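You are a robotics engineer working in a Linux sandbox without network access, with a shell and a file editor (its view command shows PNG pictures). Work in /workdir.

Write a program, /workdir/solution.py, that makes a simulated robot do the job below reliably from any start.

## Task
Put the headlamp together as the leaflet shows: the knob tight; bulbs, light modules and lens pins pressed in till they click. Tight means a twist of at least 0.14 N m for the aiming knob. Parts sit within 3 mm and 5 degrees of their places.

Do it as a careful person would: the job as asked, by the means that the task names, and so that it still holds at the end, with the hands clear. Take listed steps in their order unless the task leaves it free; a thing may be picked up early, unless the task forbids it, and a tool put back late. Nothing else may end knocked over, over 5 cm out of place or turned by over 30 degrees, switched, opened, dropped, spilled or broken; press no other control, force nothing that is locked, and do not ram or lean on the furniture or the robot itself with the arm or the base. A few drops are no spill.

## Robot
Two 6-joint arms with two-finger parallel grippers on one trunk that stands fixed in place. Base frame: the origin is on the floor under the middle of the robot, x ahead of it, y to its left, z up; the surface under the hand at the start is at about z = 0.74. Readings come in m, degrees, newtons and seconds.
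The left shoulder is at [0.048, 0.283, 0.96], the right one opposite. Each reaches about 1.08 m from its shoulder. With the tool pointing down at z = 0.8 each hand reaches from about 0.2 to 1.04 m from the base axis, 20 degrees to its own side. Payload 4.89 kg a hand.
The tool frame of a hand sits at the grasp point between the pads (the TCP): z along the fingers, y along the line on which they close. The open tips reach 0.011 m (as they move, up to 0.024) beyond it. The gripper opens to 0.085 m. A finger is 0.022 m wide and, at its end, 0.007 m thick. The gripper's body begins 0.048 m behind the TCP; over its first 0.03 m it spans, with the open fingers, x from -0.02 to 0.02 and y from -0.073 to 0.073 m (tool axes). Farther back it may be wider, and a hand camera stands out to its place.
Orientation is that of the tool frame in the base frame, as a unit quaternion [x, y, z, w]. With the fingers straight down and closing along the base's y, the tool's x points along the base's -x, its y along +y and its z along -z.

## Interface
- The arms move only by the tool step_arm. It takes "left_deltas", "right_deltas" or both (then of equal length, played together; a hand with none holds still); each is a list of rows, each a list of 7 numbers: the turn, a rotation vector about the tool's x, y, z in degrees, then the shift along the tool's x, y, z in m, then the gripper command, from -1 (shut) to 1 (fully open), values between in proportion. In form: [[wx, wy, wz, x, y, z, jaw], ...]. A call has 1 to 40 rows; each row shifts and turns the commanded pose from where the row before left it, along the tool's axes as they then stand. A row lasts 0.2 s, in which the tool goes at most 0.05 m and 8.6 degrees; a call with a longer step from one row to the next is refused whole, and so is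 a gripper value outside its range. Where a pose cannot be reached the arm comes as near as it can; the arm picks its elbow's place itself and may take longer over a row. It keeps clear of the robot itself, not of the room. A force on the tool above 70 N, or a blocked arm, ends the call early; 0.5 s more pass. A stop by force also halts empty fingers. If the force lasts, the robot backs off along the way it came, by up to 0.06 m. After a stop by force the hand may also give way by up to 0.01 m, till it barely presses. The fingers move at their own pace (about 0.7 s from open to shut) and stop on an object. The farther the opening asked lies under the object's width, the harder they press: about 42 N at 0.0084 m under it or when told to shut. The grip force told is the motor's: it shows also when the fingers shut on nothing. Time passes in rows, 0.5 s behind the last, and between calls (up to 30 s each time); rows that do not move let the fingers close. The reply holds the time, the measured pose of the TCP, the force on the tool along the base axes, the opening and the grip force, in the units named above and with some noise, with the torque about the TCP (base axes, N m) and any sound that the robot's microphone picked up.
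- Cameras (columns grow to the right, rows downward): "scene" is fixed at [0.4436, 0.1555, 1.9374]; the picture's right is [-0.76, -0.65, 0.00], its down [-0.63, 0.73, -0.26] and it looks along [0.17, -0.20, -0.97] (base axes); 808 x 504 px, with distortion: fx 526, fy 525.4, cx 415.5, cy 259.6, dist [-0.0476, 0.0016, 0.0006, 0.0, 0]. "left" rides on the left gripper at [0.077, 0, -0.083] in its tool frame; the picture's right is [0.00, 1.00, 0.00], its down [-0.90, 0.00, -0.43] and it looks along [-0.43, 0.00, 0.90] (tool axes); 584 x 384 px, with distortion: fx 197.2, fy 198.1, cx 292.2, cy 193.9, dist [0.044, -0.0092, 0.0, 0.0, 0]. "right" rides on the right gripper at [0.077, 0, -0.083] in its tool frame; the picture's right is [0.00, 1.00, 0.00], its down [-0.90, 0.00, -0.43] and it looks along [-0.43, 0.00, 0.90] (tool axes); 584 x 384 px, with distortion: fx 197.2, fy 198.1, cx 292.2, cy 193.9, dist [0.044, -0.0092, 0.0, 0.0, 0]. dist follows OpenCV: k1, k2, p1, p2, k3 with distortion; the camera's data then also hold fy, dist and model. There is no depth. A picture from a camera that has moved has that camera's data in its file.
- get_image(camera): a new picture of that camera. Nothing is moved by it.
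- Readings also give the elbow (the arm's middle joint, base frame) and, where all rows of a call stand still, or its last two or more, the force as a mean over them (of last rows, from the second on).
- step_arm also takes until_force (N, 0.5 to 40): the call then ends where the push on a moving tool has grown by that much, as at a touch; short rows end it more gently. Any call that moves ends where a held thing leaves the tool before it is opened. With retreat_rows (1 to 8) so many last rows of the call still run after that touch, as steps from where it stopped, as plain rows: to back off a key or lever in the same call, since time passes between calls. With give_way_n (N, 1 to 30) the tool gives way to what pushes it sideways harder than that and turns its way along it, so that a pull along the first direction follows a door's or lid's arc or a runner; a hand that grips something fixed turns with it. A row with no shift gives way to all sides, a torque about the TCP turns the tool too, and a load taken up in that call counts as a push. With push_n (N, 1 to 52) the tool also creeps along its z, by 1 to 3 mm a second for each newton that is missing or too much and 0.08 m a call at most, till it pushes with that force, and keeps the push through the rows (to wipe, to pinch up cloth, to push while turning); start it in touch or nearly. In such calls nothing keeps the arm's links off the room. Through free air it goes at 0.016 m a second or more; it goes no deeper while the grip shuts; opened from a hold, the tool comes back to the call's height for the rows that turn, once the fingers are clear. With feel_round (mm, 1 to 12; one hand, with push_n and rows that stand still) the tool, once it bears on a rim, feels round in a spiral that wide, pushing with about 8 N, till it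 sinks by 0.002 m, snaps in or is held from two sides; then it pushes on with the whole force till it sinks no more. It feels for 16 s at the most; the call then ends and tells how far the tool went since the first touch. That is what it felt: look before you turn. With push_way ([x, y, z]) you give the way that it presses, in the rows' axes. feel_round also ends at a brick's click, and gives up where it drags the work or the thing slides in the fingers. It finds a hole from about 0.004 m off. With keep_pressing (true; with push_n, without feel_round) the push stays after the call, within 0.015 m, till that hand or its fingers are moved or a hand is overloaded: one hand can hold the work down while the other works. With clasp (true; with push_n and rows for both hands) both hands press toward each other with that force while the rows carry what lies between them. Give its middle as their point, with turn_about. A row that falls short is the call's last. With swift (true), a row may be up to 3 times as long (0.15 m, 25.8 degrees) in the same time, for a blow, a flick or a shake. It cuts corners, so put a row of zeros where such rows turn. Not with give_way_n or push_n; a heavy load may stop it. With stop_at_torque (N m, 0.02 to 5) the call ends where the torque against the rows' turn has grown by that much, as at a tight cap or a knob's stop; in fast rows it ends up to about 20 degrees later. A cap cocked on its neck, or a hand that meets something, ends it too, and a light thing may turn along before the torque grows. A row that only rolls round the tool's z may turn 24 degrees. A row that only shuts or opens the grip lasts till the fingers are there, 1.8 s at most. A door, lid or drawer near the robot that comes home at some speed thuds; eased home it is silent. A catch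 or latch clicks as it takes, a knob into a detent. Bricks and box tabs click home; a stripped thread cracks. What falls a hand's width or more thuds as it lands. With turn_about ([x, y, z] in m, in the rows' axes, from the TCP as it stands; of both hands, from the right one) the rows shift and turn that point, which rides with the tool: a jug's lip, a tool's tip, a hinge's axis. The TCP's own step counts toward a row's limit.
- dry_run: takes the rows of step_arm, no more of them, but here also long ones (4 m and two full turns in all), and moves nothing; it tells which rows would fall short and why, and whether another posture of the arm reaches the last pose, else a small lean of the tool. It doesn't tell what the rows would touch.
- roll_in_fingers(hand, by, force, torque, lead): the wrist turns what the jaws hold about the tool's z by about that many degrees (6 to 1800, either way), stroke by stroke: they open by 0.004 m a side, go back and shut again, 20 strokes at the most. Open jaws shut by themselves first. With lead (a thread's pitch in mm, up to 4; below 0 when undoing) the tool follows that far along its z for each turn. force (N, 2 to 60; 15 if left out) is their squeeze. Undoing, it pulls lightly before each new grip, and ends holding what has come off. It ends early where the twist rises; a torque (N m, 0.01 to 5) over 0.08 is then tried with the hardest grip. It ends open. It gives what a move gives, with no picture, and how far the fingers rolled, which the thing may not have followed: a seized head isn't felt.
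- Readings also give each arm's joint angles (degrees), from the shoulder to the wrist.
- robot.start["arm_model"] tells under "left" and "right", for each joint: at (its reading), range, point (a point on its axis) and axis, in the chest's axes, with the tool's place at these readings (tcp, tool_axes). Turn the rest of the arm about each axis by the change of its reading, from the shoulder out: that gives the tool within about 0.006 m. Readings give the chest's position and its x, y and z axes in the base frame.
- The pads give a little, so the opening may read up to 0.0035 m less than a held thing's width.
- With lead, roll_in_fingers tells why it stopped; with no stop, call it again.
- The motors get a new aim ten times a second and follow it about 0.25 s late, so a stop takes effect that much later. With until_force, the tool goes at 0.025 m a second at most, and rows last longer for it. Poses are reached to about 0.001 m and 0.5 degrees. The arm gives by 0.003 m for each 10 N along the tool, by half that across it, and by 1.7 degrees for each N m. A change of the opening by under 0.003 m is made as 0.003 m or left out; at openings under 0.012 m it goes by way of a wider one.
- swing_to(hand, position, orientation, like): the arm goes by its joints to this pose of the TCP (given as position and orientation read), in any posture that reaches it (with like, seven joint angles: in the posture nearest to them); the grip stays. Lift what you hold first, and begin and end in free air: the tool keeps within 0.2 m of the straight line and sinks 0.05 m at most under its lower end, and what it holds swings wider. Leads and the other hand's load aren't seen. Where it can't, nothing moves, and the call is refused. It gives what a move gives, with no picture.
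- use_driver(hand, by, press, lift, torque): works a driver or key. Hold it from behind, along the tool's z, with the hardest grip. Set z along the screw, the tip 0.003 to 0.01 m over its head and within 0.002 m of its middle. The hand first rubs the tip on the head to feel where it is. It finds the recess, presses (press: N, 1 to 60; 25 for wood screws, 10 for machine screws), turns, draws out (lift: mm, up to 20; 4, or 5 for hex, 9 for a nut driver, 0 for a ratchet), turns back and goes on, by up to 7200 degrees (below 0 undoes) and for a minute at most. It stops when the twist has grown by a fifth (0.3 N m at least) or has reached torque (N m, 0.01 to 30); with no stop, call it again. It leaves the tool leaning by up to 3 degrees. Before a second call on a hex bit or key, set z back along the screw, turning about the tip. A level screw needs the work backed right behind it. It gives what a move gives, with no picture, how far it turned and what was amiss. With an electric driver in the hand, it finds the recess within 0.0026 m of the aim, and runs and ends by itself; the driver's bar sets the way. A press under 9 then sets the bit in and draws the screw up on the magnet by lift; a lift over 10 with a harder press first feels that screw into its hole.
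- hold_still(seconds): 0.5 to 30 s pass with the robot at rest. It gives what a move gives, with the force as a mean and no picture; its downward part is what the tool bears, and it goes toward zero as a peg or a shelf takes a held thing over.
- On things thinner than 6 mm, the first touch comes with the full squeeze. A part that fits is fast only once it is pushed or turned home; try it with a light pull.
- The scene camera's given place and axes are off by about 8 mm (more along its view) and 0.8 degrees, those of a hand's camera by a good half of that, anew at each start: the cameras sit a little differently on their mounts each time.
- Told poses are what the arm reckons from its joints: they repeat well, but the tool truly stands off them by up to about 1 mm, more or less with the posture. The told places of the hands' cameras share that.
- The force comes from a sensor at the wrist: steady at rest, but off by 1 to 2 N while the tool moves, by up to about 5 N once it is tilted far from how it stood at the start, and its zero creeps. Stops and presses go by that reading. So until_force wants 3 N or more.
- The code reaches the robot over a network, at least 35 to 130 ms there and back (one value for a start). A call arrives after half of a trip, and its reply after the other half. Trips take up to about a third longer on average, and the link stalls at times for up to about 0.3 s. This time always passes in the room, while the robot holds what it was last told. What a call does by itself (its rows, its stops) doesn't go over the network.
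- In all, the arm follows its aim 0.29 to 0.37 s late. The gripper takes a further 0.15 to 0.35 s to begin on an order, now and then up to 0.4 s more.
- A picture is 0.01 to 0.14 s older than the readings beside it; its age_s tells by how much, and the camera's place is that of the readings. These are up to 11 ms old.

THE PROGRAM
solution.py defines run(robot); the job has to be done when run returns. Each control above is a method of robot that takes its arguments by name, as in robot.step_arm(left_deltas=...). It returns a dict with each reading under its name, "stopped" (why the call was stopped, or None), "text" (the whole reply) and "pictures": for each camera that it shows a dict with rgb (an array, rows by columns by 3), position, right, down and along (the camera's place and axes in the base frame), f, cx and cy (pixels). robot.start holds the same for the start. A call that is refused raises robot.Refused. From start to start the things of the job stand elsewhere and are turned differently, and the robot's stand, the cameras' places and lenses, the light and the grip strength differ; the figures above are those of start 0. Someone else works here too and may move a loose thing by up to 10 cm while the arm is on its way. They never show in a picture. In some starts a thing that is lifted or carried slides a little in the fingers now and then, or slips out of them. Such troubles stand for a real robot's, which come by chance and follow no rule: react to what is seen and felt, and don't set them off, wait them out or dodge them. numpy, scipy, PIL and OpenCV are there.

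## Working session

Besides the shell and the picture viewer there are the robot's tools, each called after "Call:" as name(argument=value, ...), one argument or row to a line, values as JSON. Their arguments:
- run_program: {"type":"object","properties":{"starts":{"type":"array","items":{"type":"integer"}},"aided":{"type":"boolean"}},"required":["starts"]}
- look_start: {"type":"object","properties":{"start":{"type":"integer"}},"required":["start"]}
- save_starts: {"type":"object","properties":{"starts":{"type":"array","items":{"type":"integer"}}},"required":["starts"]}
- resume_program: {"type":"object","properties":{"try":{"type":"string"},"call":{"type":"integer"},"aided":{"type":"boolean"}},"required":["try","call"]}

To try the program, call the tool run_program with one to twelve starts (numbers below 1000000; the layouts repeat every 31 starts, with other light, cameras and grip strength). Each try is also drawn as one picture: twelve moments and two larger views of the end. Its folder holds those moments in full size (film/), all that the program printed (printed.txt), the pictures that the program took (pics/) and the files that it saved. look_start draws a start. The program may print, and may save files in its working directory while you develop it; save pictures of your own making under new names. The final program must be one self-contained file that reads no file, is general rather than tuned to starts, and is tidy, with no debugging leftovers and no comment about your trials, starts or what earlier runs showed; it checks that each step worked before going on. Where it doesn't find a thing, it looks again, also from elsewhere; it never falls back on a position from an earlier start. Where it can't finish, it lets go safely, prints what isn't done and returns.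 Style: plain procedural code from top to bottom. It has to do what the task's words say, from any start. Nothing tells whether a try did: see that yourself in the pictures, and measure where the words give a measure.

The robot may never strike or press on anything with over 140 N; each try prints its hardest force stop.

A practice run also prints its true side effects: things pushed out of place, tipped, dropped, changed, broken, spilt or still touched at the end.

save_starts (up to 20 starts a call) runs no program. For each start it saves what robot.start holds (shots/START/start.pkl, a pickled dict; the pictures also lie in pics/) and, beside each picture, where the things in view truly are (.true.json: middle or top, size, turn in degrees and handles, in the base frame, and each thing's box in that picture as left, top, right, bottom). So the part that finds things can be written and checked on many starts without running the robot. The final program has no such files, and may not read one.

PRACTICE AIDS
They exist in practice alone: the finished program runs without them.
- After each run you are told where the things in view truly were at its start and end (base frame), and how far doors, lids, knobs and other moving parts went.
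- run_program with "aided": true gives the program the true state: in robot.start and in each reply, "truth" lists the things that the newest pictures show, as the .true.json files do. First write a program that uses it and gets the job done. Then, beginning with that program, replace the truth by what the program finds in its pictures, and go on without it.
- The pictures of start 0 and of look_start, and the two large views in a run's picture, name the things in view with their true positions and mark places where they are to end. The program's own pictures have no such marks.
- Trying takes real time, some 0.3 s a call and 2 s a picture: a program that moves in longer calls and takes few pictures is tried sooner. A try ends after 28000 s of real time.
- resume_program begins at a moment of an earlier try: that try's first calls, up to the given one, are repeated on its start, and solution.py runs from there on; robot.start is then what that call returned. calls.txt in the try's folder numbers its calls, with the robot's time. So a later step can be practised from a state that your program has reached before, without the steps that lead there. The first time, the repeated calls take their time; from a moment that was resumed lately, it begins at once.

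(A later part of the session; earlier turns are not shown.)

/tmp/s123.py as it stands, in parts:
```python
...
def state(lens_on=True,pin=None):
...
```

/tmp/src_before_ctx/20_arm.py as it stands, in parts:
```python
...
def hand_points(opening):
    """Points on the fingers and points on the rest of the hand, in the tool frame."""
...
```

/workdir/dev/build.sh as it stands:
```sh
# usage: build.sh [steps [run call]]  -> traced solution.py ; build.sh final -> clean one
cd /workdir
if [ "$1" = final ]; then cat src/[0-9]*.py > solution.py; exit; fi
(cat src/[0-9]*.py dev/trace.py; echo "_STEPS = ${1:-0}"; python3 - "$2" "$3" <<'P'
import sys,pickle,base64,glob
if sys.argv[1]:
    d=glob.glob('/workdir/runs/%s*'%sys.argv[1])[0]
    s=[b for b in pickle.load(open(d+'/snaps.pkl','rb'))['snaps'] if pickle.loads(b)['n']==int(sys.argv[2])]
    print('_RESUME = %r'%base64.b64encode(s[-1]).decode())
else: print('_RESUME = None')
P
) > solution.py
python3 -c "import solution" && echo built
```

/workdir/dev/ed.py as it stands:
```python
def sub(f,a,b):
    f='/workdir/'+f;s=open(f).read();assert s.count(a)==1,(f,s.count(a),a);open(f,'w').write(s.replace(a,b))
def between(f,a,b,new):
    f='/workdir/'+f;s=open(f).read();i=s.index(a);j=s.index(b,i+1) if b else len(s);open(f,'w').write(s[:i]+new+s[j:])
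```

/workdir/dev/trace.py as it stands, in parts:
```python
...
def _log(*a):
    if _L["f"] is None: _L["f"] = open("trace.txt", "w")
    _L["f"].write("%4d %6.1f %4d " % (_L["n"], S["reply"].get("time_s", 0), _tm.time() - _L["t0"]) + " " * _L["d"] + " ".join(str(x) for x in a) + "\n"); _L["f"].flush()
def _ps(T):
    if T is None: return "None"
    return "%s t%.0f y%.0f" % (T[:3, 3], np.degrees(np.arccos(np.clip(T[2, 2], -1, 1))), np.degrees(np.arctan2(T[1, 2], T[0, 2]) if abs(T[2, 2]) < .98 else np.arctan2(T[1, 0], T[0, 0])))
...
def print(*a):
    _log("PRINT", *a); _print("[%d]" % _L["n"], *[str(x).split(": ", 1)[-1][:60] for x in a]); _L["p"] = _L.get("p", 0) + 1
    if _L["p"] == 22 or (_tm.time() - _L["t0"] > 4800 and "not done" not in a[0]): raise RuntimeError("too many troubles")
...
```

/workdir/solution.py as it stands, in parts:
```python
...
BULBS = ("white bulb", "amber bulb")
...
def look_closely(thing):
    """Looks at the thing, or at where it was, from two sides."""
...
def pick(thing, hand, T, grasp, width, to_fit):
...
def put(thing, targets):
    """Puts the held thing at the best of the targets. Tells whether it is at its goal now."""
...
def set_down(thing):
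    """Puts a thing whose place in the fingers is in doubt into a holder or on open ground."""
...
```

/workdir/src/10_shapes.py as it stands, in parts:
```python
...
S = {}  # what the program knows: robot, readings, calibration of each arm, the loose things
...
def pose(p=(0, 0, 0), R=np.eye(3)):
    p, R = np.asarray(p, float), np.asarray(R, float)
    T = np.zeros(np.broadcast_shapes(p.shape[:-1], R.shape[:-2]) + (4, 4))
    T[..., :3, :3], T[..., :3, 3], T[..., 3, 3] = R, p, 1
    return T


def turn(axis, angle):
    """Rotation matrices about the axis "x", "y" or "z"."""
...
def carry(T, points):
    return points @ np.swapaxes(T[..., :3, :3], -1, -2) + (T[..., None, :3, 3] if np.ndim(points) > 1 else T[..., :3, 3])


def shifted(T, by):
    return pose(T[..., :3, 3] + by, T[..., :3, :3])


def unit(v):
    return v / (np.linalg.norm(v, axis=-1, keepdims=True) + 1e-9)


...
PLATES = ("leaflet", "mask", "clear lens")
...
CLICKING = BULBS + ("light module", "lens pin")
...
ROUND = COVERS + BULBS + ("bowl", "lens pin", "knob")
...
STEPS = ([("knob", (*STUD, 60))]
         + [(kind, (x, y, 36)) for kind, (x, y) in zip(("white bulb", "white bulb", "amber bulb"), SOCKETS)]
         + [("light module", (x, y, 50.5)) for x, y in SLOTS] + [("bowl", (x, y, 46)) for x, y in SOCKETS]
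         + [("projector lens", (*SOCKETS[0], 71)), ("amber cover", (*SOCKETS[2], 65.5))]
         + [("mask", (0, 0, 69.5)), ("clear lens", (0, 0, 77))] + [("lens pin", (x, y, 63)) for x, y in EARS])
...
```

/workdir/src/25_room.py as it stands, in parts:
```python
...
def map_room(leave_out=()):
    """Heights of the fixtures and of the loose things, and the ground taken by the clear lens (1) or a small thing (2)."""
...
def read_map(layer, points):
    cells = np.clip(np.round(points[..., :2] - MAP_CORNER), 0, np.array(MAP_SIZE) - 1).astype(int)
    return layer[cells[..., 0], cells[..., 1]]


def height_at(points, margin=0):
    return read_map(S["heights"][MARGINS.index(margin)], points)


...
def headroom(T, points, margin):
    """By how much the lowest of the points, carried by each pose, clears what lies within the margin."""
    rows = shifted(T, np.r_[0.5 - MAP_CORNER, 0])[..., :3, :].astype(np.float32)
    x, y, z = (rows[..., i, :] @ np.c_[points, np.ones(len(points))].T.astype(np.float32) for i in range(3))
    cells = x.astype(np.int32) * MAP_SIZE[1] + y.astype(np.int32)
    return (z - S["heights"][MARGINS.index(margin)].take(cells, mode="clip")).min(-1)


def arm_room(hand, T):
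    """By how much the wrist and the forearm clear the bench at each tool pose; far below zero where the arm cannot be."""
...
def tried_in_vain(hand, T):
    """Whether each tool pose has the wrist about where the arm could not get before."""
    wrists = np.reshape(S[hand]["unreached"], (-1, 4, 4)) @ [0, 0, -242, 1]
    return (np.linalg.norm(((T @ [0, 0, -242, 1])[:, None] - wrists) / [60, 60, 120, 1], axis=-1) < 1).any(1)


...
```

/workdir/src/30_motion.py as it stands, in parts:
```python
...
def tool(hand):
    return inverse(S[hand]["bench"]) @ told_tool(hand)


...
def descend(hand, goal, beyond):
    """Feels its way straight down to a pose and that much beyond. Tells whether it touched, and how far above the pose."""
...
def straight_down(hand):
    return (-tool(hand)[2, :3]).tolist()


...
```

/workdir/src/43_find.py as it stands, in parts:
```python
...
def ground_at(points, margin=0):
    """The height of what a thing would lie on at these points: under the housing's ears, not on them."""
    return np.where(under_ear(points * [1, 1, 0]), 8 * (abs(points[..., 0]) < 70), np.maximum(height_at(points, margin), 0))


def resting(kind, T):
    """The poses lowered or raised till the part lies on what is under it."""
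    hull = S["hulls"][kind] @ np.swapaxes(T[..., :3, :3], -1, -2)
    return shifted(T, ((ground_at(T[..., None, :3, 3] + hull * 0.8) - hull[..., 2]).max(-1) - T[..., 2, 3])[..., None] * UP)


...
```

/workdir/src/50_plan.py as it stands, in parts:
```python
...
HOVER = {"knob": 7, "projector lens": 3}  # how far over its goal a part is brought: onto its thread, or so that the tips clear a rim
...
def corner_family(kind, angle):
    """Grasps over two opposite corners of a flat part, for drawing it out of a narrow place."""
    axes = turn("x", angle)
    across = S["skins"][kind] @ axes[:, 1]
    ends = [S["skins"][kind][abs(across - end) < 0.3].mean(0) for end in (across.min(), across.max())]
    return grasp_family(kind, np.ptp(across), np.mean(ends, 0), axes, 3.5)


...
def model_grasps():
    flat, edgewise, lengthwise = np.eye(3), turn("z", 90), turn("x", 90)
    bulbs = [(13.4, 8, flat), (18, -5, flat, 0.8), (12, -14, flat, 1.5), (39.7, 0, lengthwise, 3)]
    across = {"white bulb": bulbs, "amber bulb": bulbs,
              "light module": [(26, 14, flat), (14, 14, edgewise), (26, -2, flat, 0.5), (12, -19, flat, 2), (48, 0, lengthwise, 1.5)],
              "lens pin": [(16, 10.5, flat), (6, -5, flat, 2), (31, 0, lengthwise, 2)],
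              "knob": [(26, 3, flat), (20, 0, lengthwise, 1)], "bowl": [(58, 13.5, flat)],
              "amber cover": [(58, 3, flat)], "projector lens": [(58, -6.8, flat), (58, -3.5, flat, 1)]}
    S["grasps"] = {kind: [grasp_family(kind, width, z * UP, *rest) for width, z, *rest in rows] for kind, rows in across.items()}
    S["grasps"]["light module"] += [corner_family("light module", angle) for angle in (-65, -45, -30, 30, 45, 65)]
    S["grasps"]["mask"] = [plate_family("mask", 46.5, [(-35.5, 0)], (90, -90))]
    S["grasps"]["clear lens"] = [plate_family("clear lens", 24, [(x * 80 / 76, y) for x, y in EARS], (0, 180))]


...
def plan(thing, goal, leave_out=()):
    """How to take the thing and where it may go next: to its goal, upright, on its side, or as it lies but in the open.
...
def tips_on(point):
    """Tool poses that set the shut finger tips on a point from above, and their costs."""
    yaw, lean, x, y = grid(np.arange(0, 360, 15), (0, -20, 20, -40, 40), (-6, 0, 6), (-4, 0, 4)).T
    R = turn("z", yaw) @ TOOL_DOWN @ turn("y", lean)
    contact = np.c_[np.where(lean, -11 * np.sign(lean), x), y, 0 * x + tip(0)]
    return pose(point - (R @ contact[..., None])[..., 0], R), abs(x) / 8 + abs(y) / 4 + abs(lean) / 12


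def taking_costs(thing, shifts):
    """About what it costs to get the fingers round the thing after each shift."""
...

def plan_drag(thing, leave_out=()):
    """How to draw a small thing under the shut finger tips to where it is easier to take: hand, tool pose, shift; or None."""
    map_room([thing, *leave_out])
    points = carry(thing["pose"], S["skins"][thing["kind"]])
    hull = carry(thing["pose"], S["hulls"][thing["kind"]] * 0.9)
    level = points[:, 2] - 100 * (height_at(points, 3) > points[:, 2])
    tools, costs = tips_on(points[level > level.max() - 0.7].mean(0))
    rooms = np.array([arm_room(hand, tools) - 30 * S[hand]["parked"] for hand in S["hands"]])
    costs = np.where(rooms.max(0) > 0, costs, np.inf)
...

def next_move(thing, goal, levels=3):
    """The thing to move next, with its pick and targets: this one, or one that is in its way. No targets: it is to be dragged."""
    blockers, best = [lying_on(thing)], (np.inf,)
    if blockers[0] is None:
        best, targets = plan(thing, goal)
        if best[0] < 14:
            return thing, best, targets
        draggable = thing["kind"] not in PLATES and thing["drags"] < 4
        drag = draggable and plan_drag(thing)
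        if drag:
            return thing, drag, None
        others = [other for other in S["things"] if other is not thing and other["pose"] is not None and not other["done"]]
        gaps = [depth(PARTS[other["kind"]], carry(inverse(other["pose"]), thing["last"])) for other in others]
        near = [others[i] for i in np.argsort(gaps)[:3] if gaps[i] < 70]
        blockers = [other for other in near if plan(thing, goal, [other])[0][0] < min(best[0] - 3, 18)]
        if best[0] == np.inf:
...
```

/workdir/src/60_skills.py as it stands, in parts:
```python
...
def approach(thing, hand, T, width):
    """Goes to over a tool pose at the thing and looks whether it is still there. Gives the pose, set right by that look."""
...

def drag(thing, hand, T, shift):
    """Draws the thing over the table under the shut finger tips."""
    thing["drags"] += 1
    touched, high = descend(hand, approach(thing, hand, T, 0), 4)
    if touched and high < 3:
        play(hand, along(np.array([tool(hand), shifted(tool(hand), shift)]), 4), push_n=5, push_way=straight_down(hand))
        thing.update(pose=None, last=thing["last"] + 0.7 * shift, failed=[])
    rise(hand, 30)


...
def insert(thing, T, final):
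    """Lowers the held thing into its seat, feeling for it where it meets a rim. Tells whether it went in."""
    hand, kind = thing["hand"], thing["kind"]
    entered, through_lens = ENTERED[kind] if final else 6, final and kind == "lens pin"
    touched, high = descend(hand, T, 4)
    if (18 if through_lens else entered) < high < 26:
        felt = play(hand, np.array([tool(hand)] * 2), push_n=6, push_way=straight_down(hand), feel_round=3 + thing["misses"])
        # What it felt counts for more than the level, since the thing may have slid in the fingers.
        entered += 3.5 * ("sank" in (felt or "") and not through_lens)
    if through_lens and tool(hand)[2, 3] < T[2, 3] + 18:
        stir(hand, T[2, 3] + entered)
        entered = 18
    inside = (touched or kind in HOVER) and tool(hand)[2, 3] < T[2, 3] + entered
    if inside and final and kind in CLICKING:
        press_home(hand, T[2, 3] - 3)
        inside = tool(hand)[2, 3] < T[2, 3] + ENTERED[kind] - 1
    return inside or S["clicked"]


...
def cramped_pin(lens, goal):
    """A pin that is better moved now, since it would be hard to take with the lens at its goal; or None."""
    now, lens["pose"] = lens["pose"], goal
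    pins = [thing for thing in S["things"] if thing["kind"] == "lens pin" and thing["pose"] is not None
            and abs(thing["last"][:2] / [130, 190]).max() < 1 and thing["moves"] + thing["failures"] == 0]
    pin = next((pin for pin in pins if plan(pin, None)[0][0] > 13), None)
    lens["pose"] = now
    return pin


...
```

View /workdir/view/a.png

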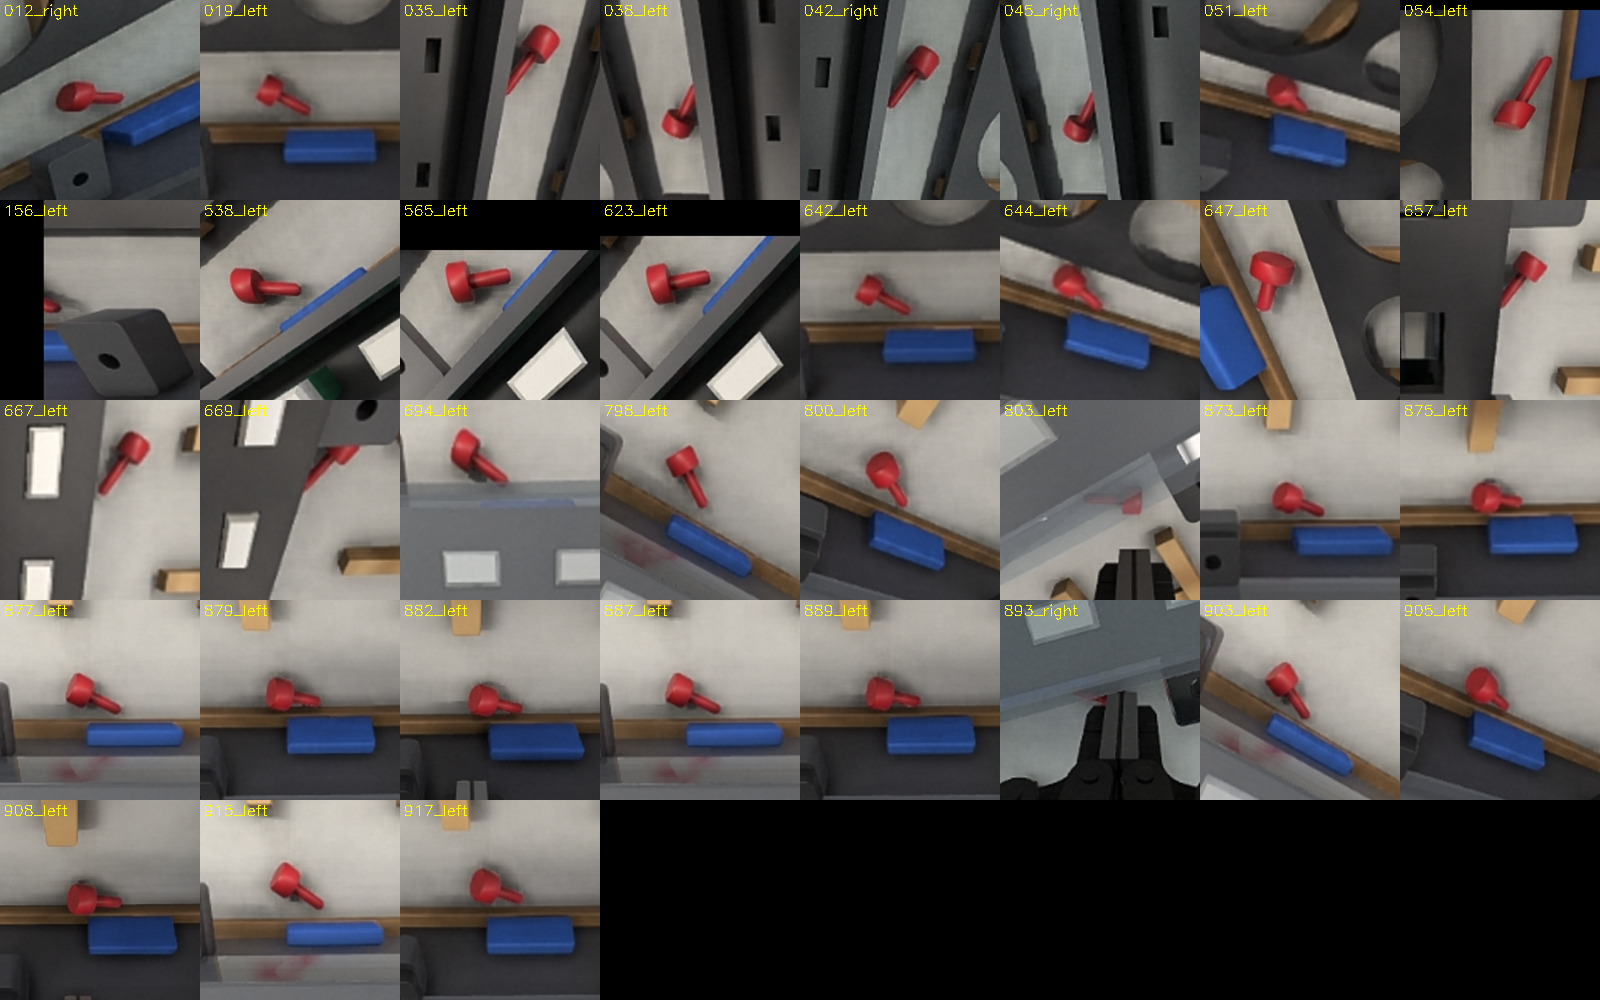

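```bash
cd /workdir; cat > /tmp/s124.py <<'E'
__name__='x';exec(open('/tmp/s123.py').read())
rng=np.random.default_rng(1)
th=state(True);base=list(S['grasps']['lens pin'])
extra=[corner_family('lens pin',a) for a in (25,45,65)]
print([(round(f['width'],1),len(f['poses'])) for f in extra])
cases=[(-92,-19,55,76),(-85,-17,60,76)]
while len(cases)<26:
    x,y=rng.choice([-1,1])*rng.uniform(76,112),rng.uniform(-135,125)
    cases.append((x,y,rng.uniform(0,360),rng.choice([76,90])))
for x,y,yaw,tl in cases:
    th=state(True);th['pose']=None;map_room();T=resting('lens pin',pose([x,y,0],turn('z',yaw)@turn('y',-tl)))
    if T[2,3]>8.5: continue
    out=[]
    for lens in (True,False):
        th=state(lens,T)
        for fam in (base,base+extra):
            S['grasps']['lens pin']=fam;b=plan(th,None)[0];out.append('%5.1f/%2.0f'%(b[0],b[4] if len(b)>1 else 0))
    print('%4.0f %4.0f yaw %3.0f t%d'%(x,y,yaw%180,tl),*out,flush=True)
E
time python3 /tmp/s124.py
```

```text
[(np.float64(23.2), 124), (np.float64(29.8), 468), (np.float64(32.8), 1338)]
 -92  -19 yaw  55 t76   inf/ 0   9.7/33   3.1/16   3.1/16
 -85  -17 yaw  60 t76   inf/ 0   inf/ 0   8.2/16   8.2/16
-110  -98 yaw 162 t90   0.7/16   0.7/16   0.7/16   0.7/16
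 -91   80 yaw 147 t76   inf/ 0   inf/ 0   inf/ 0   inf/ 0
 104  -56 yaw 163 t76   1.8/16   1.8/16   1.8/16   1.8/16
  91  -82 yaw  94 t76   inf/ 0   inf/ 0   inf/ 0   inf/ 0
 -86   -9 yaw 173 t90   1.0/16   1.0/16   1.0/16   1.0/16
 102    6 yaw 100 t90   4.3/ 6   4.3/ 6   1.9/16   1.9/16
 111   -1 yaw  42 t76   0.5/16   0.5/16   0.3/16   0.3/16
-104   24 yaw 150 t90   4.0/16   4.0/16   2.8/16   2.8/16
 -95  -16 yaw  22 t76   1.6/16   1.6/16   1.2/16   1.2/16
-107   19 yaw  94 t90   3.4/31   3.4/31   1.4/16   1.4/16
 -94   -2 yaw  91 t90   3.6/31   3.6/31   3.7/31   3.7/31
-106   43 yaw 103 t76   inf/ 0   5.3/33   inf/ 0   5.0/33
 105  -85 yaw  29 t76   inf/ 0   5.6/33   inf/ 0   5.2/33
-107   93 yaw 170 t90   2.7/ 6   2.7/ 6   2.7/ 6   2.7/ 6
  76   33 yaw  79 t76   inf/ 0   inf/ 0   inf/ 0   inf/ 0
 -86  -79 yaw  50 t90   inf/ 0   inf/ 0   inf/ 0   inf/ 0
 111  -96 yaw 174 t90   0.1/16   0.1/16   0.1/16   0.1/16
 -91   18 yaw   9 t90   1.0/16   1.0/16   1.0/16   1.0/16
-109   80 yaw 139 t90   0.4/16   0.4/16   0.4/16   0.4/16
 -85   65 yaw  76 t90   inf/ 0   inf/ 0   inf/ 0   inf/ 0
 -87   45 yaw  64 t76  12.1/16  12.1/16   4.6/16   4.6/16
real	1m0.381s
user	1m17.132s
sys	0m4.994s
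```

```bash
cd /workdir; python3 - <<'E'
exec(open('dev/ed.py').read())
sub('src/50_plan.py','''"""Grasps over two opposite corners of a flat part, for drawing it out of a narrow place."""''','''"""Grasps over two opposite corners of a lying part, for drawing it out of a narrow place."""''')
sub('src/50_plan.py','''    S["grasps"]["light module"] += [corner_family("light module", angle) for angle in (-65, -45, -30, 30, 45, 65)]
''','''    for kind in CLICKING:
        S["grasps"][kind] += [corner_family(kind, angle) for angle in ((48, 65) if kind in ROUND else (-65, -45, -30, 30, 45, 65))]
''')
between('src/50_plan.py','def plan_drag(','def next_move(','''def rolls(thing):
    return thing["kind"] in ROUND and abs(thing["pose"][2, 2]) < 0.6


def plan_drag(thing, leave_out=()):
    """How to draw a small thing under the shut finger tips to where it is easier to take: hand, tool pose, stroke; or None.

    A round thing on its side rolls across its axis, half as far as the tips go, and soon leaves them.
    """
    map_room([thing, *leave_out])
    points = carry(thing["pose"], S["skins"][thing["kind"]])
    hull = carry(thing["pose"], S["hulls"][thing["kind"]] * 0.9)
    level = points[:, 2] - 100 * (height_at(points, 3) > points[:, 2])
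    tools, costs = tips_on(points[level > level.max() - 0.7].mean(0))
    blocked = (S["heights"][0] > points[:, 2].min() + 4) | (S["heights"][0] < 0)
    clearance = cv2.distanceTransform(1 - blocked.astype(np.uint8), cv2.DIST_L2, 3)
    axis = unit(thing["pose"][:3, 2] * [1, 1, 0])
    options = []
    for way in turn("z", [0, 90, 180, 270]) @ axis if rolls(thing) else turn("z", np.arange(0, 360, 22.5))[:, :, 0]:
        rolling = rolls(thing) and abs(way @ axis) < 0.5
        open_way = costs + rolls(thing) * (1 - abs(tools[:, :3, 0] @ way) if rolling else 3)
        for length in range(0, 121, 5):
            moved, stroke = hull + length * way, (min(2 * length, 30) if rolling else length) * way
            i = np.flatnonzero(np.isfinite(open_way))
            ends = shifted(tools[i], stroke)
            rooms = np.array([arm_room(hand, tools[i]).clip(None, arm_room(hand, ends)) - 30 * S[hand]["parked"]
                              - 1e3 * tried_in_vain(hand, ends) for hand in S["hands"]])
            open_way[i[(headroom(ends, np.concatenate(hand_points(0)), 1) < 1) | (rooms.max(0) < 0)]] = np.inf
            if ((ground_at(moved) > np.maximum(moved[:, 2], ground_at(hull)) + 1).any() or open_way.min() == np.inf
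                    or height_at(moved.mean(0) + (40 if rolling else 15) * way) < 0):
                break
            if length in (10, 15, 20, 30, 40, 55, 70, 90, 120):
                k = open_way[i].argmin()
                cost = open_way.min() + length / 40 - min(read_map(clearance, moved).min(), 24) / 8
                options.append((cost, length * way, (S["hands"][rooms[:, k].argmax()], tools[i[k]], stroke)))
    taking = taking_costs(thing, np.array([np.zeros(3)] + [option[1] for option in options]))
    totals = [(cost + option[0], option[2]) for cost, option in zip(taking[1:], options) if cost < taking[0] - 1.5]
    return min(totals, key=lambda total: total[0], default=(0, None))[1]


''')
sub('src/50_plan.py','''        if best[0] < 14:
            return thing, best, targets
        draggable = thing["kind"] not in PLATES and thing["drags"] < 4''','''        if best[0] < (17 if rolls(thing) else 14):
            return thing, best, targets
        draggable = thing["kind"] not in PLATES and thing["drags"] < 8''')
sub('src/60_skills.py','''def drag(thing, hand, T, shift):''','''def drag(thing, hand, T, stroke):''')
sub('src/60_skills.py','''approach(thing, hand, T, 0), 4)''','''approach(thing, hand, T, 0), 7)''')
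sub('src/60_skills.py','''shifted(tool(hand), shift)]), 4), push_n=5, push_way=straight_down(hand))
        thing.update(pose=None, last=thing["last"] + 0.7 * shift, failed=[])''','''shifted(tool(hand), stroke)]), 4), push_n=5, push_way=straight_down(hand))
        thing.update(pose=None, last=thing["last"] + 0.6 * stroke, failed=[])''')
sub('src/60_skills.py','''    touched, high = descend(hand, T, 4)
    if (18''','''    touched, high = descend(hand, T, 4 if kind in HOVER else 6)
    if (18''')
sub('src/60_skills.py','''    pins = [thing for thing in S["things"] if thing["kind"] == "lens pin" and thing["pose"] is not None
            and abs(thing["last"][:2] / [130, 190]).max() < 1 and thing["moves"] + thing["failures"] == 0]
    pin = next((pin for pin in pins if plan(pin, None)[0][0] > 13), None)''','''    pins = [thing for thing in S["things"] if thing["kind"] == "lens pin" and abs(thing["last"][:2] / [130, 190]).max() < 1
            and thing["moves"] == 0 and thing["failures"] < 2]
    pin = next((pin for pin in pins if pin["pose"] is None or plan(pin, None)[0][0] > 4), None)''')
E
grep -n "def sub\|def between" -A6 dev/ed.py | head -30
cat > /tmp/s125.py <<'E'
__name__='x';exec(open('/tmp/s123.py').read())
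rng=np.random.default_rng(1)
cases=[(-92,-19,55,76),(-85,-17,60,76),(-91,80,147,76),(91,-82,94,76),(-106,43,103,76),(76,33,79,76),(-86,-79,50,90),(-85,65,76,90),(-87,45,64,76),(-79,0,90,90),(80,-30,60,76),(-93,-4,75,76),(87.7,-120,22,90),(-87,-115,123,90)]
for x,y,yaw,tl in cases:
    th=state(True);th['pose']=None;map_room();T=resting('lens pin',pose([x,y,0],turn('z',yaw)@turn('y',-tl)))
    th=state(True,T);out=[];t0=time.time()
    for k in range(8):
        try: o,b,t=next_move(th,pose(STEPS[-1][1]))
        except Trouble as e: out.append('TROUBLE');break
        if t is not None: out.append('pick %.1f w%.0f'%(b[0],b[4]));break
        ax=unit(th['pose'][:3,2]*[1,1,0]);s=b[2];mv=unit(s)*min(10,np.linalg.norm(s)/2) if abs(unit(s)@ax)<.5 else s*.3
        out.append('drag %s %s lean%.0f'%(b[0][0],s[:2].round(),np.degrees(np.arccos(-b[1][2,2]))));th.update(pose=shifted(th['pose'],mv),last=th['last']+mv,drags=th['drags']+1)
    print('%4.0f %4.0f yaw %3.0f t%d'%(x,y,yaw%180,tl),'%.0fs'%(time.time()-t0),*out,flush=True)
E
time python3 /tmp/s125.py
```

```text
1:def sub(f,a,b):
2-    f='/workdir/'+f;s=open(f).read();assert s.count(a)==1,(f,s.count(a),a);open(f,'w').write(s.replace(a,b))
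3:def between(f,a,b,new):
4-    f='/workdir/'+f;s=open(f).read();i=s.index(a);j=s.index(b,i+1) if b else len(s);open(f,'w').write(s[:i]+new+s[j:])
 -92  -19 yaw  55 t76 6s pick 14.6 w33
 -85  -17 yaw  60 t76 11s drag r [-26.  15.] lean0 pick 12.2 w16
 -91   80 yaw 147 t76 6s TROUBLE
  91  -82 yaw  94 t76 6s TROUBLE
-106   43 yaw 103 t76 7s pick 13.5 w33
  76   33 yaw  79 t76 6s TROUBLE
 -86  -79 yaw  50 t90 7s TROUBLE
 -85   65 yaw  76 t90 7s TROUBLE
 -87   45 yaw  64 t76 5s pick 10.0 w16
 -79    0 yaw  90 t90 7s pick 14.6 w31
  80  -30 yaw  60 t76 6s TROUBLE
 -93   -4 yaw  75 t76 6s pick 16.0 w33
  88 -120 yaw  22 t90 5s pick 12.5 w6
 -87 -115 yaw 123 t90 5s pick 12.6 w31
real	1m52.975s
user	3m25.353s
sys	0m2.509s
```

```bash
cd /workdir; cat > dev/xcorner.py <<'E'
def do_step(kind, goal):
    todo = [t for t in S["things"] if t["kind"] in BULBS + ("lens pin",) and t["pose"] is not None and rolls(t)]
    for n, thing in enumerate(todo[:6]):
        k = thing["kind"]; full = S["grasps"][k]
        try:
            look_closely(thing)
            if n % 3 == 0:
                global taking_costs
                keep = taking_costs
                taking_costs = lambda t, shifts: 9 - np.minimum(np.linalg.norm(shifts, axis=1), 20) / 4
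                d = plan_drag(thing); taking_costs = keep
                before = thing["pose"]
                if d:
                    drag(thing, *d); look_closely(thing)
                    _log("RESULT drag", k, "stroke", d[2], _ps(before), "->", _ps(thing["pose"]))
            S["grasps"][k] = [full[-1 - n % 2]]
            best, targets = plan(thing, None)
            if best[0] == np.inf: _log("RESULT none", k); continue
            pick(thing, *best[1:])
            w = thing["width"]
            if thing["misses"] > 1: set_down(thing)
            else: put(thing, targets)
            put_at = thing["pose"]; look_closely(thing)
            _log("RESULT corner", k, "cost %.1f planned %.1f got %.1f" % (best[0], best[4], w), _ps(put_at), "->", _ps(thing["pose"]))
        except Trouble as e:
            _log("RESULT trouble", k, e)
            if thing["hand"]: set_down(thing)
        finally:
            S["grasps"][k] = full
E
bash dev/build.sh 1; cat dev/xcorner.py >> solution.py; python3 -c "import solution"
```

```text
built
```

Call:
run_program(
  starts=[30,56,22],
  aided=true,
)

```text
start 30: the program ran to its end; ended at 129 s after 35 calls; force stops 0; side effects: none; picture: runs/025_start30/film.png
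truly, at the start (base frame, m): reflector bowl middle [0.664, 0.528, 0.758], turned -13.0 degrees; reflector bowl middle [0.585, 0.56, 0.77], turned -90.0 degrees; reflector bowl middle [0.595, 0.43, 0.759], turned 74.0 degrees; projector lens middle [0.456, 0.569, 0.771], turned -177.0 degrees; amber cover middle [0.34, 0.419, 0.757], turned 170.0 degrees; headlamp mask middle [0.376, 0.277, 0.756], turned -90.0 degrees; polished headlamp lens middle [0.575, 0.017, 0.759], turned -1.0 degrees; white bulb middle [0.676, 0.653, 0.748], turned 105.0 degrees; white bulb middle [0.293, 0.558, 0.748], turned -179.0 degrees; amber bulb middle [0.682, 0.596, 0.748], turned 121.0 degrees; running light module middle [0.302, -0.058, 0.747], turned 32.0 degrees; running light module middle [0.312, -0.005, 0.747], turned 1.0 degrees; running light module middle [0.479, -0.222, 0.747], turned 72.0 degrees; running light module middle [0.467, -0.152, 0.747], turned -139.0 degrees; lens pin middle [0.352, -0.157, 0.748], turned 132.0 degrees; lens pin middle [0.541, -0.111, 0.748], turned 158.0 degrees
truly, at the end (base frame, m): reflector bowl middle [0.664, 0.528, 0.758], turned -13.0 degrees; reflector bowl middle [0.585, 0.56, 0.77], turned -90.0 degrees; reflector bowl middle [0.595, 0.43, 0.759], turned 74.0 degrees; projector lens middle [0.456, 0.569, 0.771], turned -177.0 degrees; amber cover middle [0.34, 0.419, 0.757], turned 170.0 degrees; headlamp mask middle [0.376, 0.277, 0.756], turned -90.0 degrees; polished headlamp lens middle [0.575, 0.017, 0.759], turned -1.0 degrees; white bulb middle [0.676, 0.653, 0.748], turned 105.0 degrees; white bulb middle [0.293, 0.558, 0.748], turned -179.0 degrees; amber bulb middle [0.682, 0.596, 0.748], turned 121.0 degrees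; running light module middle [0.302, -0.058, 0.747], turned 32.0 degrees; running light module middle [0.312, -0.005, 0.747], turned 1.0 degrees; running light module middle [0.479, -0.222, 0.747], turned 72.0 degrees; running light module middle [0.467, -0.152, 0.747], turned -139.0 degrees; lens pin middle [0.352, -0.157, 0.748], turned 132.0 degrees; lens pin middle [0.541, -0.111, 0.748], turned 158.0 degrees
[35] the headlamp is put together
calls 35 real 160

start 56: the program ran to its end; ended at 128 s after 34 calls; force stops 0; side effects: none; picture: runs/025_start56/film.png
truly, at the start (base frame, m): reflector bowl middle [0.73, 0.463, 0.758], turned -2.0 degrees; reflector bowl middle [0.907, 0.167, 0.758], turned 87.0 degrees; reflector bowl middle [0.932, 0.255, 0.758], turned -171.0 degrees; projector lens middle [0.71, 0.093, 0.763], turned 143.0 degrees; amber cover middle [0.549, 0.135, 0.757], turned 118.0 degrees; headlamp mask middle [0.63, 0.02, 0.756], turned -90.0 degrees; polished headlamp lens middle [0.805, -0.305, 0.77], turned -90.0 degrees; white bulb middle [0.883, 0.369, 0.748], turned -136.0 degrees; white bulb middle [0.579, 0.358, 0.748], turned -143.0 degrees; amber bulb middle [0.572, 0.248, 0.748], turned 123.0 degrees; running light module middle [0.666, -0.45, 0.747], turned 12.0 degrees; running light module middle [0.695, -0.313, 0.747], turned -14.0 degrees; running light module middle [0.583, -0.458, 0.747], turned -61.0 degrees; running light module middle [0.694, -0.243, 0.747], turned -6.0 degrees; lens pin middle [0.662, -0.16, 0.748], turned -22.0 degrees; lens pin middle [0.719, -0.128, 0.748], turned -32.0 degrees
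truly, at the end (base frame, m): reflector bowl middle [0.73, 0.463, 0.758], turned -2.0 degrees; reflector bowl middle [0.907, 0.167, 0.758], turned 87.0 degrees; reflector bowl middle [0.932, 0.255, 0.758], turned -171.0 degrees; projector lens middle [0.71, 0.093, 0.763], turned 143.0 degrees; amber cover middle [0.549, 0.135, 0.757], turned 118.0 degrees; headlamp mask middle [0.63, 0.02, 0.756], turned -90.0 degrees; polished headlamp lens middle [0.805, -0.305, 0.77], turned -90.0 degrees; white bulb middle [0.883, 0.369, 0.748], turned -136.0 degrees; white bulb middle [0.579, 0.358, 0.748], turned -143.0 degrees; amber bulb middle [0.572, 0.248, 0.748], turned 123.0 degrees; running light module middle [0.666, -0.45, 0.747], turned 12.0 degrees; running light module middle [0.695, -0.313, 0.747], turned -14.0 degrees; running light module middle [0.583, -0.458, 0.747], turned -61.0 degrees; running light module middle [0.694, -0.243, 0.747], turned -6.0 degrees; lens pin middle [0.662, -0.16, 0.748], turned -22.0 degrees; lens pin middle [0.719, -0.128, 0.748], turned -32.0 degrees
[34] the headlamp is put together
calls 34 real 166

start 22: the program ran to its end; ended at 127 s after 35 calls; force stops 0; side effects: none; picture: runs/025_start22/film.png
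truly, at the start (base frame, m): reflector bowl middle [0.973, 0.365, 0.758], turned -155.0 degrees; reflector bowl middle [0.961, 0.456, 0.758], turned -21.0 degrees; reflector bowl middle [0.796, 0.505, 0.758], turned 65.0 degrees; projector lens middle [0.702, 0.23, 0.766], turned -6.0 degrees; amber cover middle [0.601, 0.103, 0.758], turned 105.0 degrees; headlamp mask middle [0.682, 0.108, 0.757], turned -89.0 degrees; polished headlamp lens middle [0.85, -0.32, 0.769], turned -87.0 degrees; white bulb middle [0.609, 0.29, 0.748], turned 157.0 degrees; white bulb middle [0.844, 0.234, 0.748], turned 35.0 degrees; amber bulb middle [0.958, 0.242, 0.748], turned 110.0 degrees; running light module middle [0.727, -0.06, 0.747], turned 158.0 degrees; running light module middle [0.924, -0.125, 0.747], turned -38.0 degrees; running light module middle [0.612, -0.274, 0.747], turned 2.0 degrees; running light module middle [0.611, -0.201, 0.747], turned 4.0 degrees; lens pin middle [0.801, -0.135, 0.748], turned 56.0 degrees; lens pin middle [0.717, -0.356, 0.748], turned -19.0 degrees
truly, at the end (base frame, m): reflector bowl middle [0.973, 0.365, 0.758], turned -155.0 degrees; reflector bowl middle [0.961, 0.456, 0.758], turned -21.0 degrees; reflector bowl middle [0.796, 0.505, 0.758], turned 65.0 degrees; projector lens middle [0.702, 0.23, 0.766], turned -6.0 degrees; amber cover middle [0.601, 0.103, 0.758], turned 105.0 degrees; headlamp mask middle [0.682, 0.108, 0.757], turned -89.0 degrees; polished headlamp lens middle [0.85, -0.32, 0.769], turned -87.0 degrees; white bulb middle [0.609, 0.29, 0.748], turned 157.0 degrees; white bulb middle [0.844, 0.234, 0.748], turned 35.0 degrees; amber bulb middle [0.958, 0.242, 0.748], turned 110.0 degrees; running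 light module middle [0.727, -0.06, 0.747], turned 158.0 degrees; running light module middle [0.924, -0.125, 0.747], turned -38.0 degrees; running light module middle [0.612, -0.274, 0.747], turned 2.0 degrees; running light module middle [0.611, -0.201, 0.747], turned 4.0 degrees; lens pin middle [0.801, -0.135, 0.748], turned 56.0 degrees; lens pin middle [0.717, -0.356, 0.748], turned -19.0 degrees
[35] the headlamp is put together
calls 35 real 160
```

```bash
cd /workdir; sed -i 's/^def do_step(kind, goal):/def do_step(kind, goal):\n    if kind != "knob": return/' dev/xcorner.py; bash dev/build.sh 0; cat dev/xcorner.py >> solution.py; python3 -c "import solution"; head -4 dev/xcorner.py
```

```text
built
def do_step(kind, goal):
    if kind != "knob": return
    todo = [t for t in S["things"] if t["kind"] in BULBS + ("lens pin",) and t["pose"] is not None and rolls(t)]
    for n, thing in enumerate(todo[:6]):
```

Call:
run_program(
  starts=[30,56,22],
  aided=true,
)

```text
start 30: the program ran to its end; ended at 431 s after 202 calls; force stops 0; side effects: none; picture: runs/026_start30/film.png
truly, at the start (base frame, m): reflector bowl middle [0.664, 0.528, 0.758], turned -13.0 degrees; reflector bowl middle [0.585, 0.56, 0.77], turned -90.0 degrees; reflector bowl middle [0.595, 0.43, 0.759], turned 74.0 degrees; projector lens middle [0.456, 0.569, 0.771], turned -177.0 degrees; amber cover middle [0.34, 0.419, 0.757], turned 170.0 degrees; headlamp mask middle [0.376, 0.277, 0.756], turned -90.0 degrees; polished headlamp lens middle [0.575, 0.017, 0.759], turned -1.0 degrees; white bulb middle [0.676, 0.653, 0.748], turned 105.0 degrees; white bulb middle [0.293, 0.558, 0.748], turned -179.0 degrees; amber bulb middle [0.682, 0.596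, 0.748], turned 121.0 degrees; running light module middle [0.302, -0.058, 0.747], turned 32.0 degrees; running light module middle [0.312, -0.005, 0.747], turned 1.0 degrees; running light module middle [0.479, -0.222, 0.747], turned 72.0 degrees; running light module middle [0.467, -0.152, 0.747], turned -139.0 degrees; lens pin middle [0.352, -0.157, 0.748], turned 132.0 degrees; lens pin middle [0.541, -0.111, 0.748], turned 158.0 degrees
truly, at the end (base frame, m): reflector bowl middle [0.664, 0.528, 0.758], turned -13.0 degrees; reflector bowl middle [0.585, 0.56, 0.77], turned -90.0 degrees; reflector bowl middle [0.595, 0.43, 0.759], turned 74.0 degrees; projector lens middle [0.456, 0.569, 0.771], turned -177.0 degrees; amber cover middle [0.34, 0.419, 0.757], turned 170.0 degrees; headlamp mask middle [0.376, 0.277, 0.756], turned -90.0 degrees; polished headlamp lens middle [0.575, 0.017, 0.759], turned -1.0 degrees; white bulb middle [0.384, 0.727, 0.748], turned 149.0 degrees; white bulb middle [0.386, 0.496, 0.766], turned -28.0 degrees; amber bulb middle [0.554, 0.765, 0.748], turned 106.0 degrees; running light module middle [0.302, -0.058, 0.747], turned 32.0 degrees; running light module middle [0.312, -0.005, 0.747], turned 1.0 degrees; running light module middle [0.479, -0.222, 0.747], turned 72.0 degrees; running light module middle [0.467, -0.152, 0.747], turned -139.0 degrees; lens pin middle [0.615, -0.145, 0.748], turned 45.0 degrees; lens pin middle [0.541, -0.111, 0.748], turned 158.0 degrees
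[202] the headlamp is put together
calls 202 real 438

start 56: the program ran to its end; ended at 351 s after 166 calls; force stops 0; side effects: none; picture: runs/026_start56/film.png
truly, at the start (base frame, m): reflector bowl middle [0.73, 0.463, 0.758], turned -2.0 degrees; reflector bowl middle [0.907, 0.167, 0.758], turned 87.0 degrees; reflector bowl middle [0.932, 0.255, 0.758], turned -171.0 degrees; projector lens middle [0.71, 0.093, 0.763], turned 143.0 degrees; amber cover middle [0.549, 0.135, 0.757], turned 118.0 degrees; headlamp mask middle [0.63, 0.02, 0.756], turned -90.0 degrees; polished headlamp lens middle [0.805, -0.305, 0.77], turned -90.0 degrees; white bulb middle [0.883, 0.369, 0.748], turned -136.0 degrees; white bulb middle [0.579, 0.358, 0.748], turned -143.0 degrees; amber bulb middle [0.572, 0.248, 0.748], turned 123.0 degrees; running light module middle [0.666, -0.45, 0.747], turned 12.0 degrees; running light module middle [0.695, -0.313, 0.747], turned -14.0 degrees; running light module middle [0.583, -0.458, 0.747], turned -61.0 degrees; running light module middle [0.694, -0.243, 0.747], turned -6.0 degrees; lens pin middle [0.662, -0.16, 0.748], turned -22.0 degrees; lens pin middle [0.719, -0.128, 0.748], turned -32.0 degrees
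truly, at the end (base frame, m): reflector bowl middle [0.73, 0.463, 0.758], turned -2.0 degrees; reflector bowl middle [0.907, 0.167, 0.758], turned 87.0 degrees; reflector bowl middle [0.932, 0.255, 0.758], turned -171.0 degrees; projector lens middle [0.71, 0.093, 0.763], turned 143.0 degrees; amber cover middle [0.549, 0.135, 0.757], turned 118.0 degrees; headlamp mask middle [0.63, 0.02, 0.756], turned -90.0 degrees; polished headlamp lens middle [0.805, -0.305, 0.77], turned -90.0 degrees; white bulb middle [0.883, 0.369, 0.748], turned -136.0 degrees; white bulb middle [0.636, 0.255, 0.766], turned 138.0 degrees; amber bulb middle [0.634, 0.324, 0.766], turned 105.0 degrees; running light module middle [0.666, -0.45, 0.747], turned 12.0 degrees; running light module middle [0.695, -0.313, 0.747], turned -14.0 degrees; running light module middle [0.583, -0.458, 0.747], turned -61.0 degrees; running light module middle [0.694, -0.243, 0.747], turned -6.0 degrees; lens pin middle [0.662, -0.16, 0.748], turned -22.0 degrees; lens pin middle [0.719, -0.128, 0.748], turned -32.0 degrees
[166] the headlamp is put together
calls 166 real 417

start 22: the program ran to its end; ended at 362 s after 175 calls; force stops 0; side effects: none; picture: runs/026_start22/film.png
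truly, at the start (base frame, m): reflector bowl middle [0.973, 0.365, 0.758], turned -155.0 degrees; reflector bowl middle [0.961, 0.456, 0.758], turned -21.0 degrees; reflector bowl middle [0.796, 0.505, 0.758], turned 65.0 degrees; projector lens middle [0.702, 0.23, 0.766], turned -6.0 degrees; amber cover middle [0.601, 0.103, 0.758], turned 105.0 degrees; headlamp mask middle [0.682, 0.108, 0.757], turned -89.0 degrees; polished headlamp lens middle [0.85, -0.32, 0.769], turned -87.0 degrees; white bulb middle [0.609, 0.29, 0.748], turned 157.0 degrees; white bulb middle [0.844, 0.234, 0.748], turned 35.0 degrees; amber bulb middle [0.958, 0.242, 0.748], turned 110.0 degrees; running light module middle [0.727, -0.06, 0.747], turned 158.0 degrees; running light module middle [0.924, -0.125, 0.747], turned -38.0 degrees; running light module middle [0.612, -0.274, 0.747], turned 2.0 degrees; running light module middle [0.611, -0.201, 0.747], turned 4.0 degrees; lens pin middle [0.801, -0.135, 0.748], turned 56.0 degrees; lens pin middle [0.717, -0.356, 0.748], turned -19.0 degrees
truly, at the end (base frame, m): reflector bowl middle [0.973, 0.365, 0.758], turned -155.0 degrees; reflector bowl middle [0.961, 0.456, 0.758], turned -21.0 degrees; reflector bowl middle [0.796, 0.505, 0.758], turned 65.0 degrees; projector lens middle [0.702, 0.23, 0.766], turned -6.0 degrees; amber cover middle [0.601, 0.103, 0.758], turned 105.0 degrees; headlamp mask middle [0.682, 0.108, 0.757], turned -89.0 degrees; polished headlamp lens middle [0.85, -0.32, 0.769], turned -87.0 degrees; white bulb middle [0.686, 0.355, 0.766], turned 130.0 degrees; white bulb middle [0.844, 0.234, 0.748], turned 35.0 degrees; amber bulb middle [0.684, 0.425, 0.766], turned 106.0 degrees; running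 light module middle [0.727, -0.06, 0.747], turned 158.0 degrees; running light module middle [0.924, -0.125, 0.747], turned -38.0 degrees; running light module middle [0.612, -0.274, 0.747], turned 2.0 degrees; running light module middle [0.611, -0.201, 0.747], turned 4.0 degrees; lens pin middle [0.683, 0.526, 0.748], turned 134.0 degrees; lens pin middle [0.827, -0.146, 0.746], turned -46.0 degrees
[175] the headlamp is put together
calls 175 real 418
```

```bash
cd /workdir; grep -h "RESULT\|Traceback\|Error" runs/026_*/trace.txt | cut -c1-200
```

```text
  49  151.9  230 RESULT drag white bulb stroke [-18.6  23.5   0. ] [-245.7  220.5    8.5] t96 y-142 -> [-258.   233.2    8.5] t96 y-135
  70  182.5  254 RESULT corner white bulb cost 4.2 planned 39.5 got 38.5 [-170.   285.    26.5] t96 y-135 -> [-169.   284.7   26.4] t96 y-136
  74  188.7  262 RESULT none white bulb
  99  227.5  300 RESULT corner amber bulb cost 3.9 planned 39.5 got 39.2 [-170.   355.    26.5] t96 y45 -> [-170.   354.9   26.5] t96 y46
 117  257.9  328 RESULT drag lens pin stroke [-29.9   1.9   0. ] [-150.4 -471.4    8. ] t90 y86 -> [-169.6 -469.9    8. ] t90 y87
 117  257.9  328 RESULT none lens pin
 145  308.0  370 RESULT corner lens pin cost 4.7 planned 32.8 got 31.5 [-170.  455.    8.] t90 y-135 -> [-172.5  455.9    8. ] t90 y-137
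 174  355.8  414 RESULT corner lens pin cost 3.7 planned 30.5 got 17.1 [ -35. -210.    8.] t90 y180 -> [ -28.1 -215.5    6.8] t76 y151
  52  160.9  201 RESULT drag white bulb stroke [ 26.4 -14.3   0. ] [-261.6  287.4    8.5] t96 y-118 -> [-259.2  286.2    8.5] t96 y-119
  75  206.5  236 RESULT corner white bulb cost 5.6 planned 39.5 got 38.7 [-170.   225.    26.5] t96 y-90 -> [-169.2  225.8   26.4] t96 y-90
 102  255.3  280 RESULT corner white bulb cost 4.9 planned 35.1 got 18.0 [-170.   450.     8.5] t96 y45 -> [-170.8  457.4    8.4] t96 y87
 128  296.7  320 RESULT corner amber bulb cost 3.8 planned 39.5 got 39.3 [  0.  495.    8.5] t96 y45 -> [ -0.5 494.8   8.4] t96 y44
 148  335.3  354 RESULT drag lens pin stroke [-28.4   9.7   0. ] [-141.1 -499.3    8. ] t90 y71 -> [-149.9 -495.2    8. ] t90 y71
 169  371.7  384 RESULT corner lens pin cost 3.8 planned 30.5 got 17.1 [  45. -480.    8.] t90 y90 -> [  42.4 -485.7    6.8] t76 y54
 194  413.3  424 RESULT corner lens pin cost 7.5 planned 32.8 got 31.5 [  55. -420.    8.] t90 y-45 -> [  60.  -415.1    8. ] t90 y-45
 201  427.1  435 RESULT none lens pin
  49  153.4  241 RESULT drag white bulb stroke [-29.7  -4.1   0. ] [-226.2  338.7    8.5] t96 y-82 -> [-236.5  336.     8.4] t96 y-77
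  71  189.3  271 RESULT corner white bulb cost 5.0 planned 39.5 got 38.9 [-170.   235.    26.5] t96 y-135 -> [-169.9  234.7   26.5] t96 y-133
  75  195.0  278 RESULT none white bulb
 100  235.1  315 RESULT corner amber bulb cost 4.2 planned 39.5 got 38.9 [-170.   305.    26.5] t96 y45 -> [-170.4  304.1   26.5] t96 y44
 115  265.0  342 RESULT drag lens pin stroke [14.7 26.2  0. ] [-238.  -160.3    8. ] t90 y-29 -> [-230.  -147.1    8. ] t90 y-30
 136  300.0  372 RESULT corner lens pin cost 3.7 planned 30.5 got 17.2 [  55. -500.    8.] t90 y-45 -> [  56.6 -491.8    6.8] t76 y-110
 161  339.8  407 RESULT corner lens pin cost 6.5 planned 32.8 got 31.3 [ -70. -500.    8.] t90 y-45 -> [ -67.7 -498.1    8. ] t90 y-45
 165  345.5  414 RESULT none lens pin
```

```bash
cd /workdir; bash dev/build.sh final; python3 -c "import solution"; awk 'length>145' solution.py | wc -l; cp solution.py dev/final_027.py
```

```text
0
```

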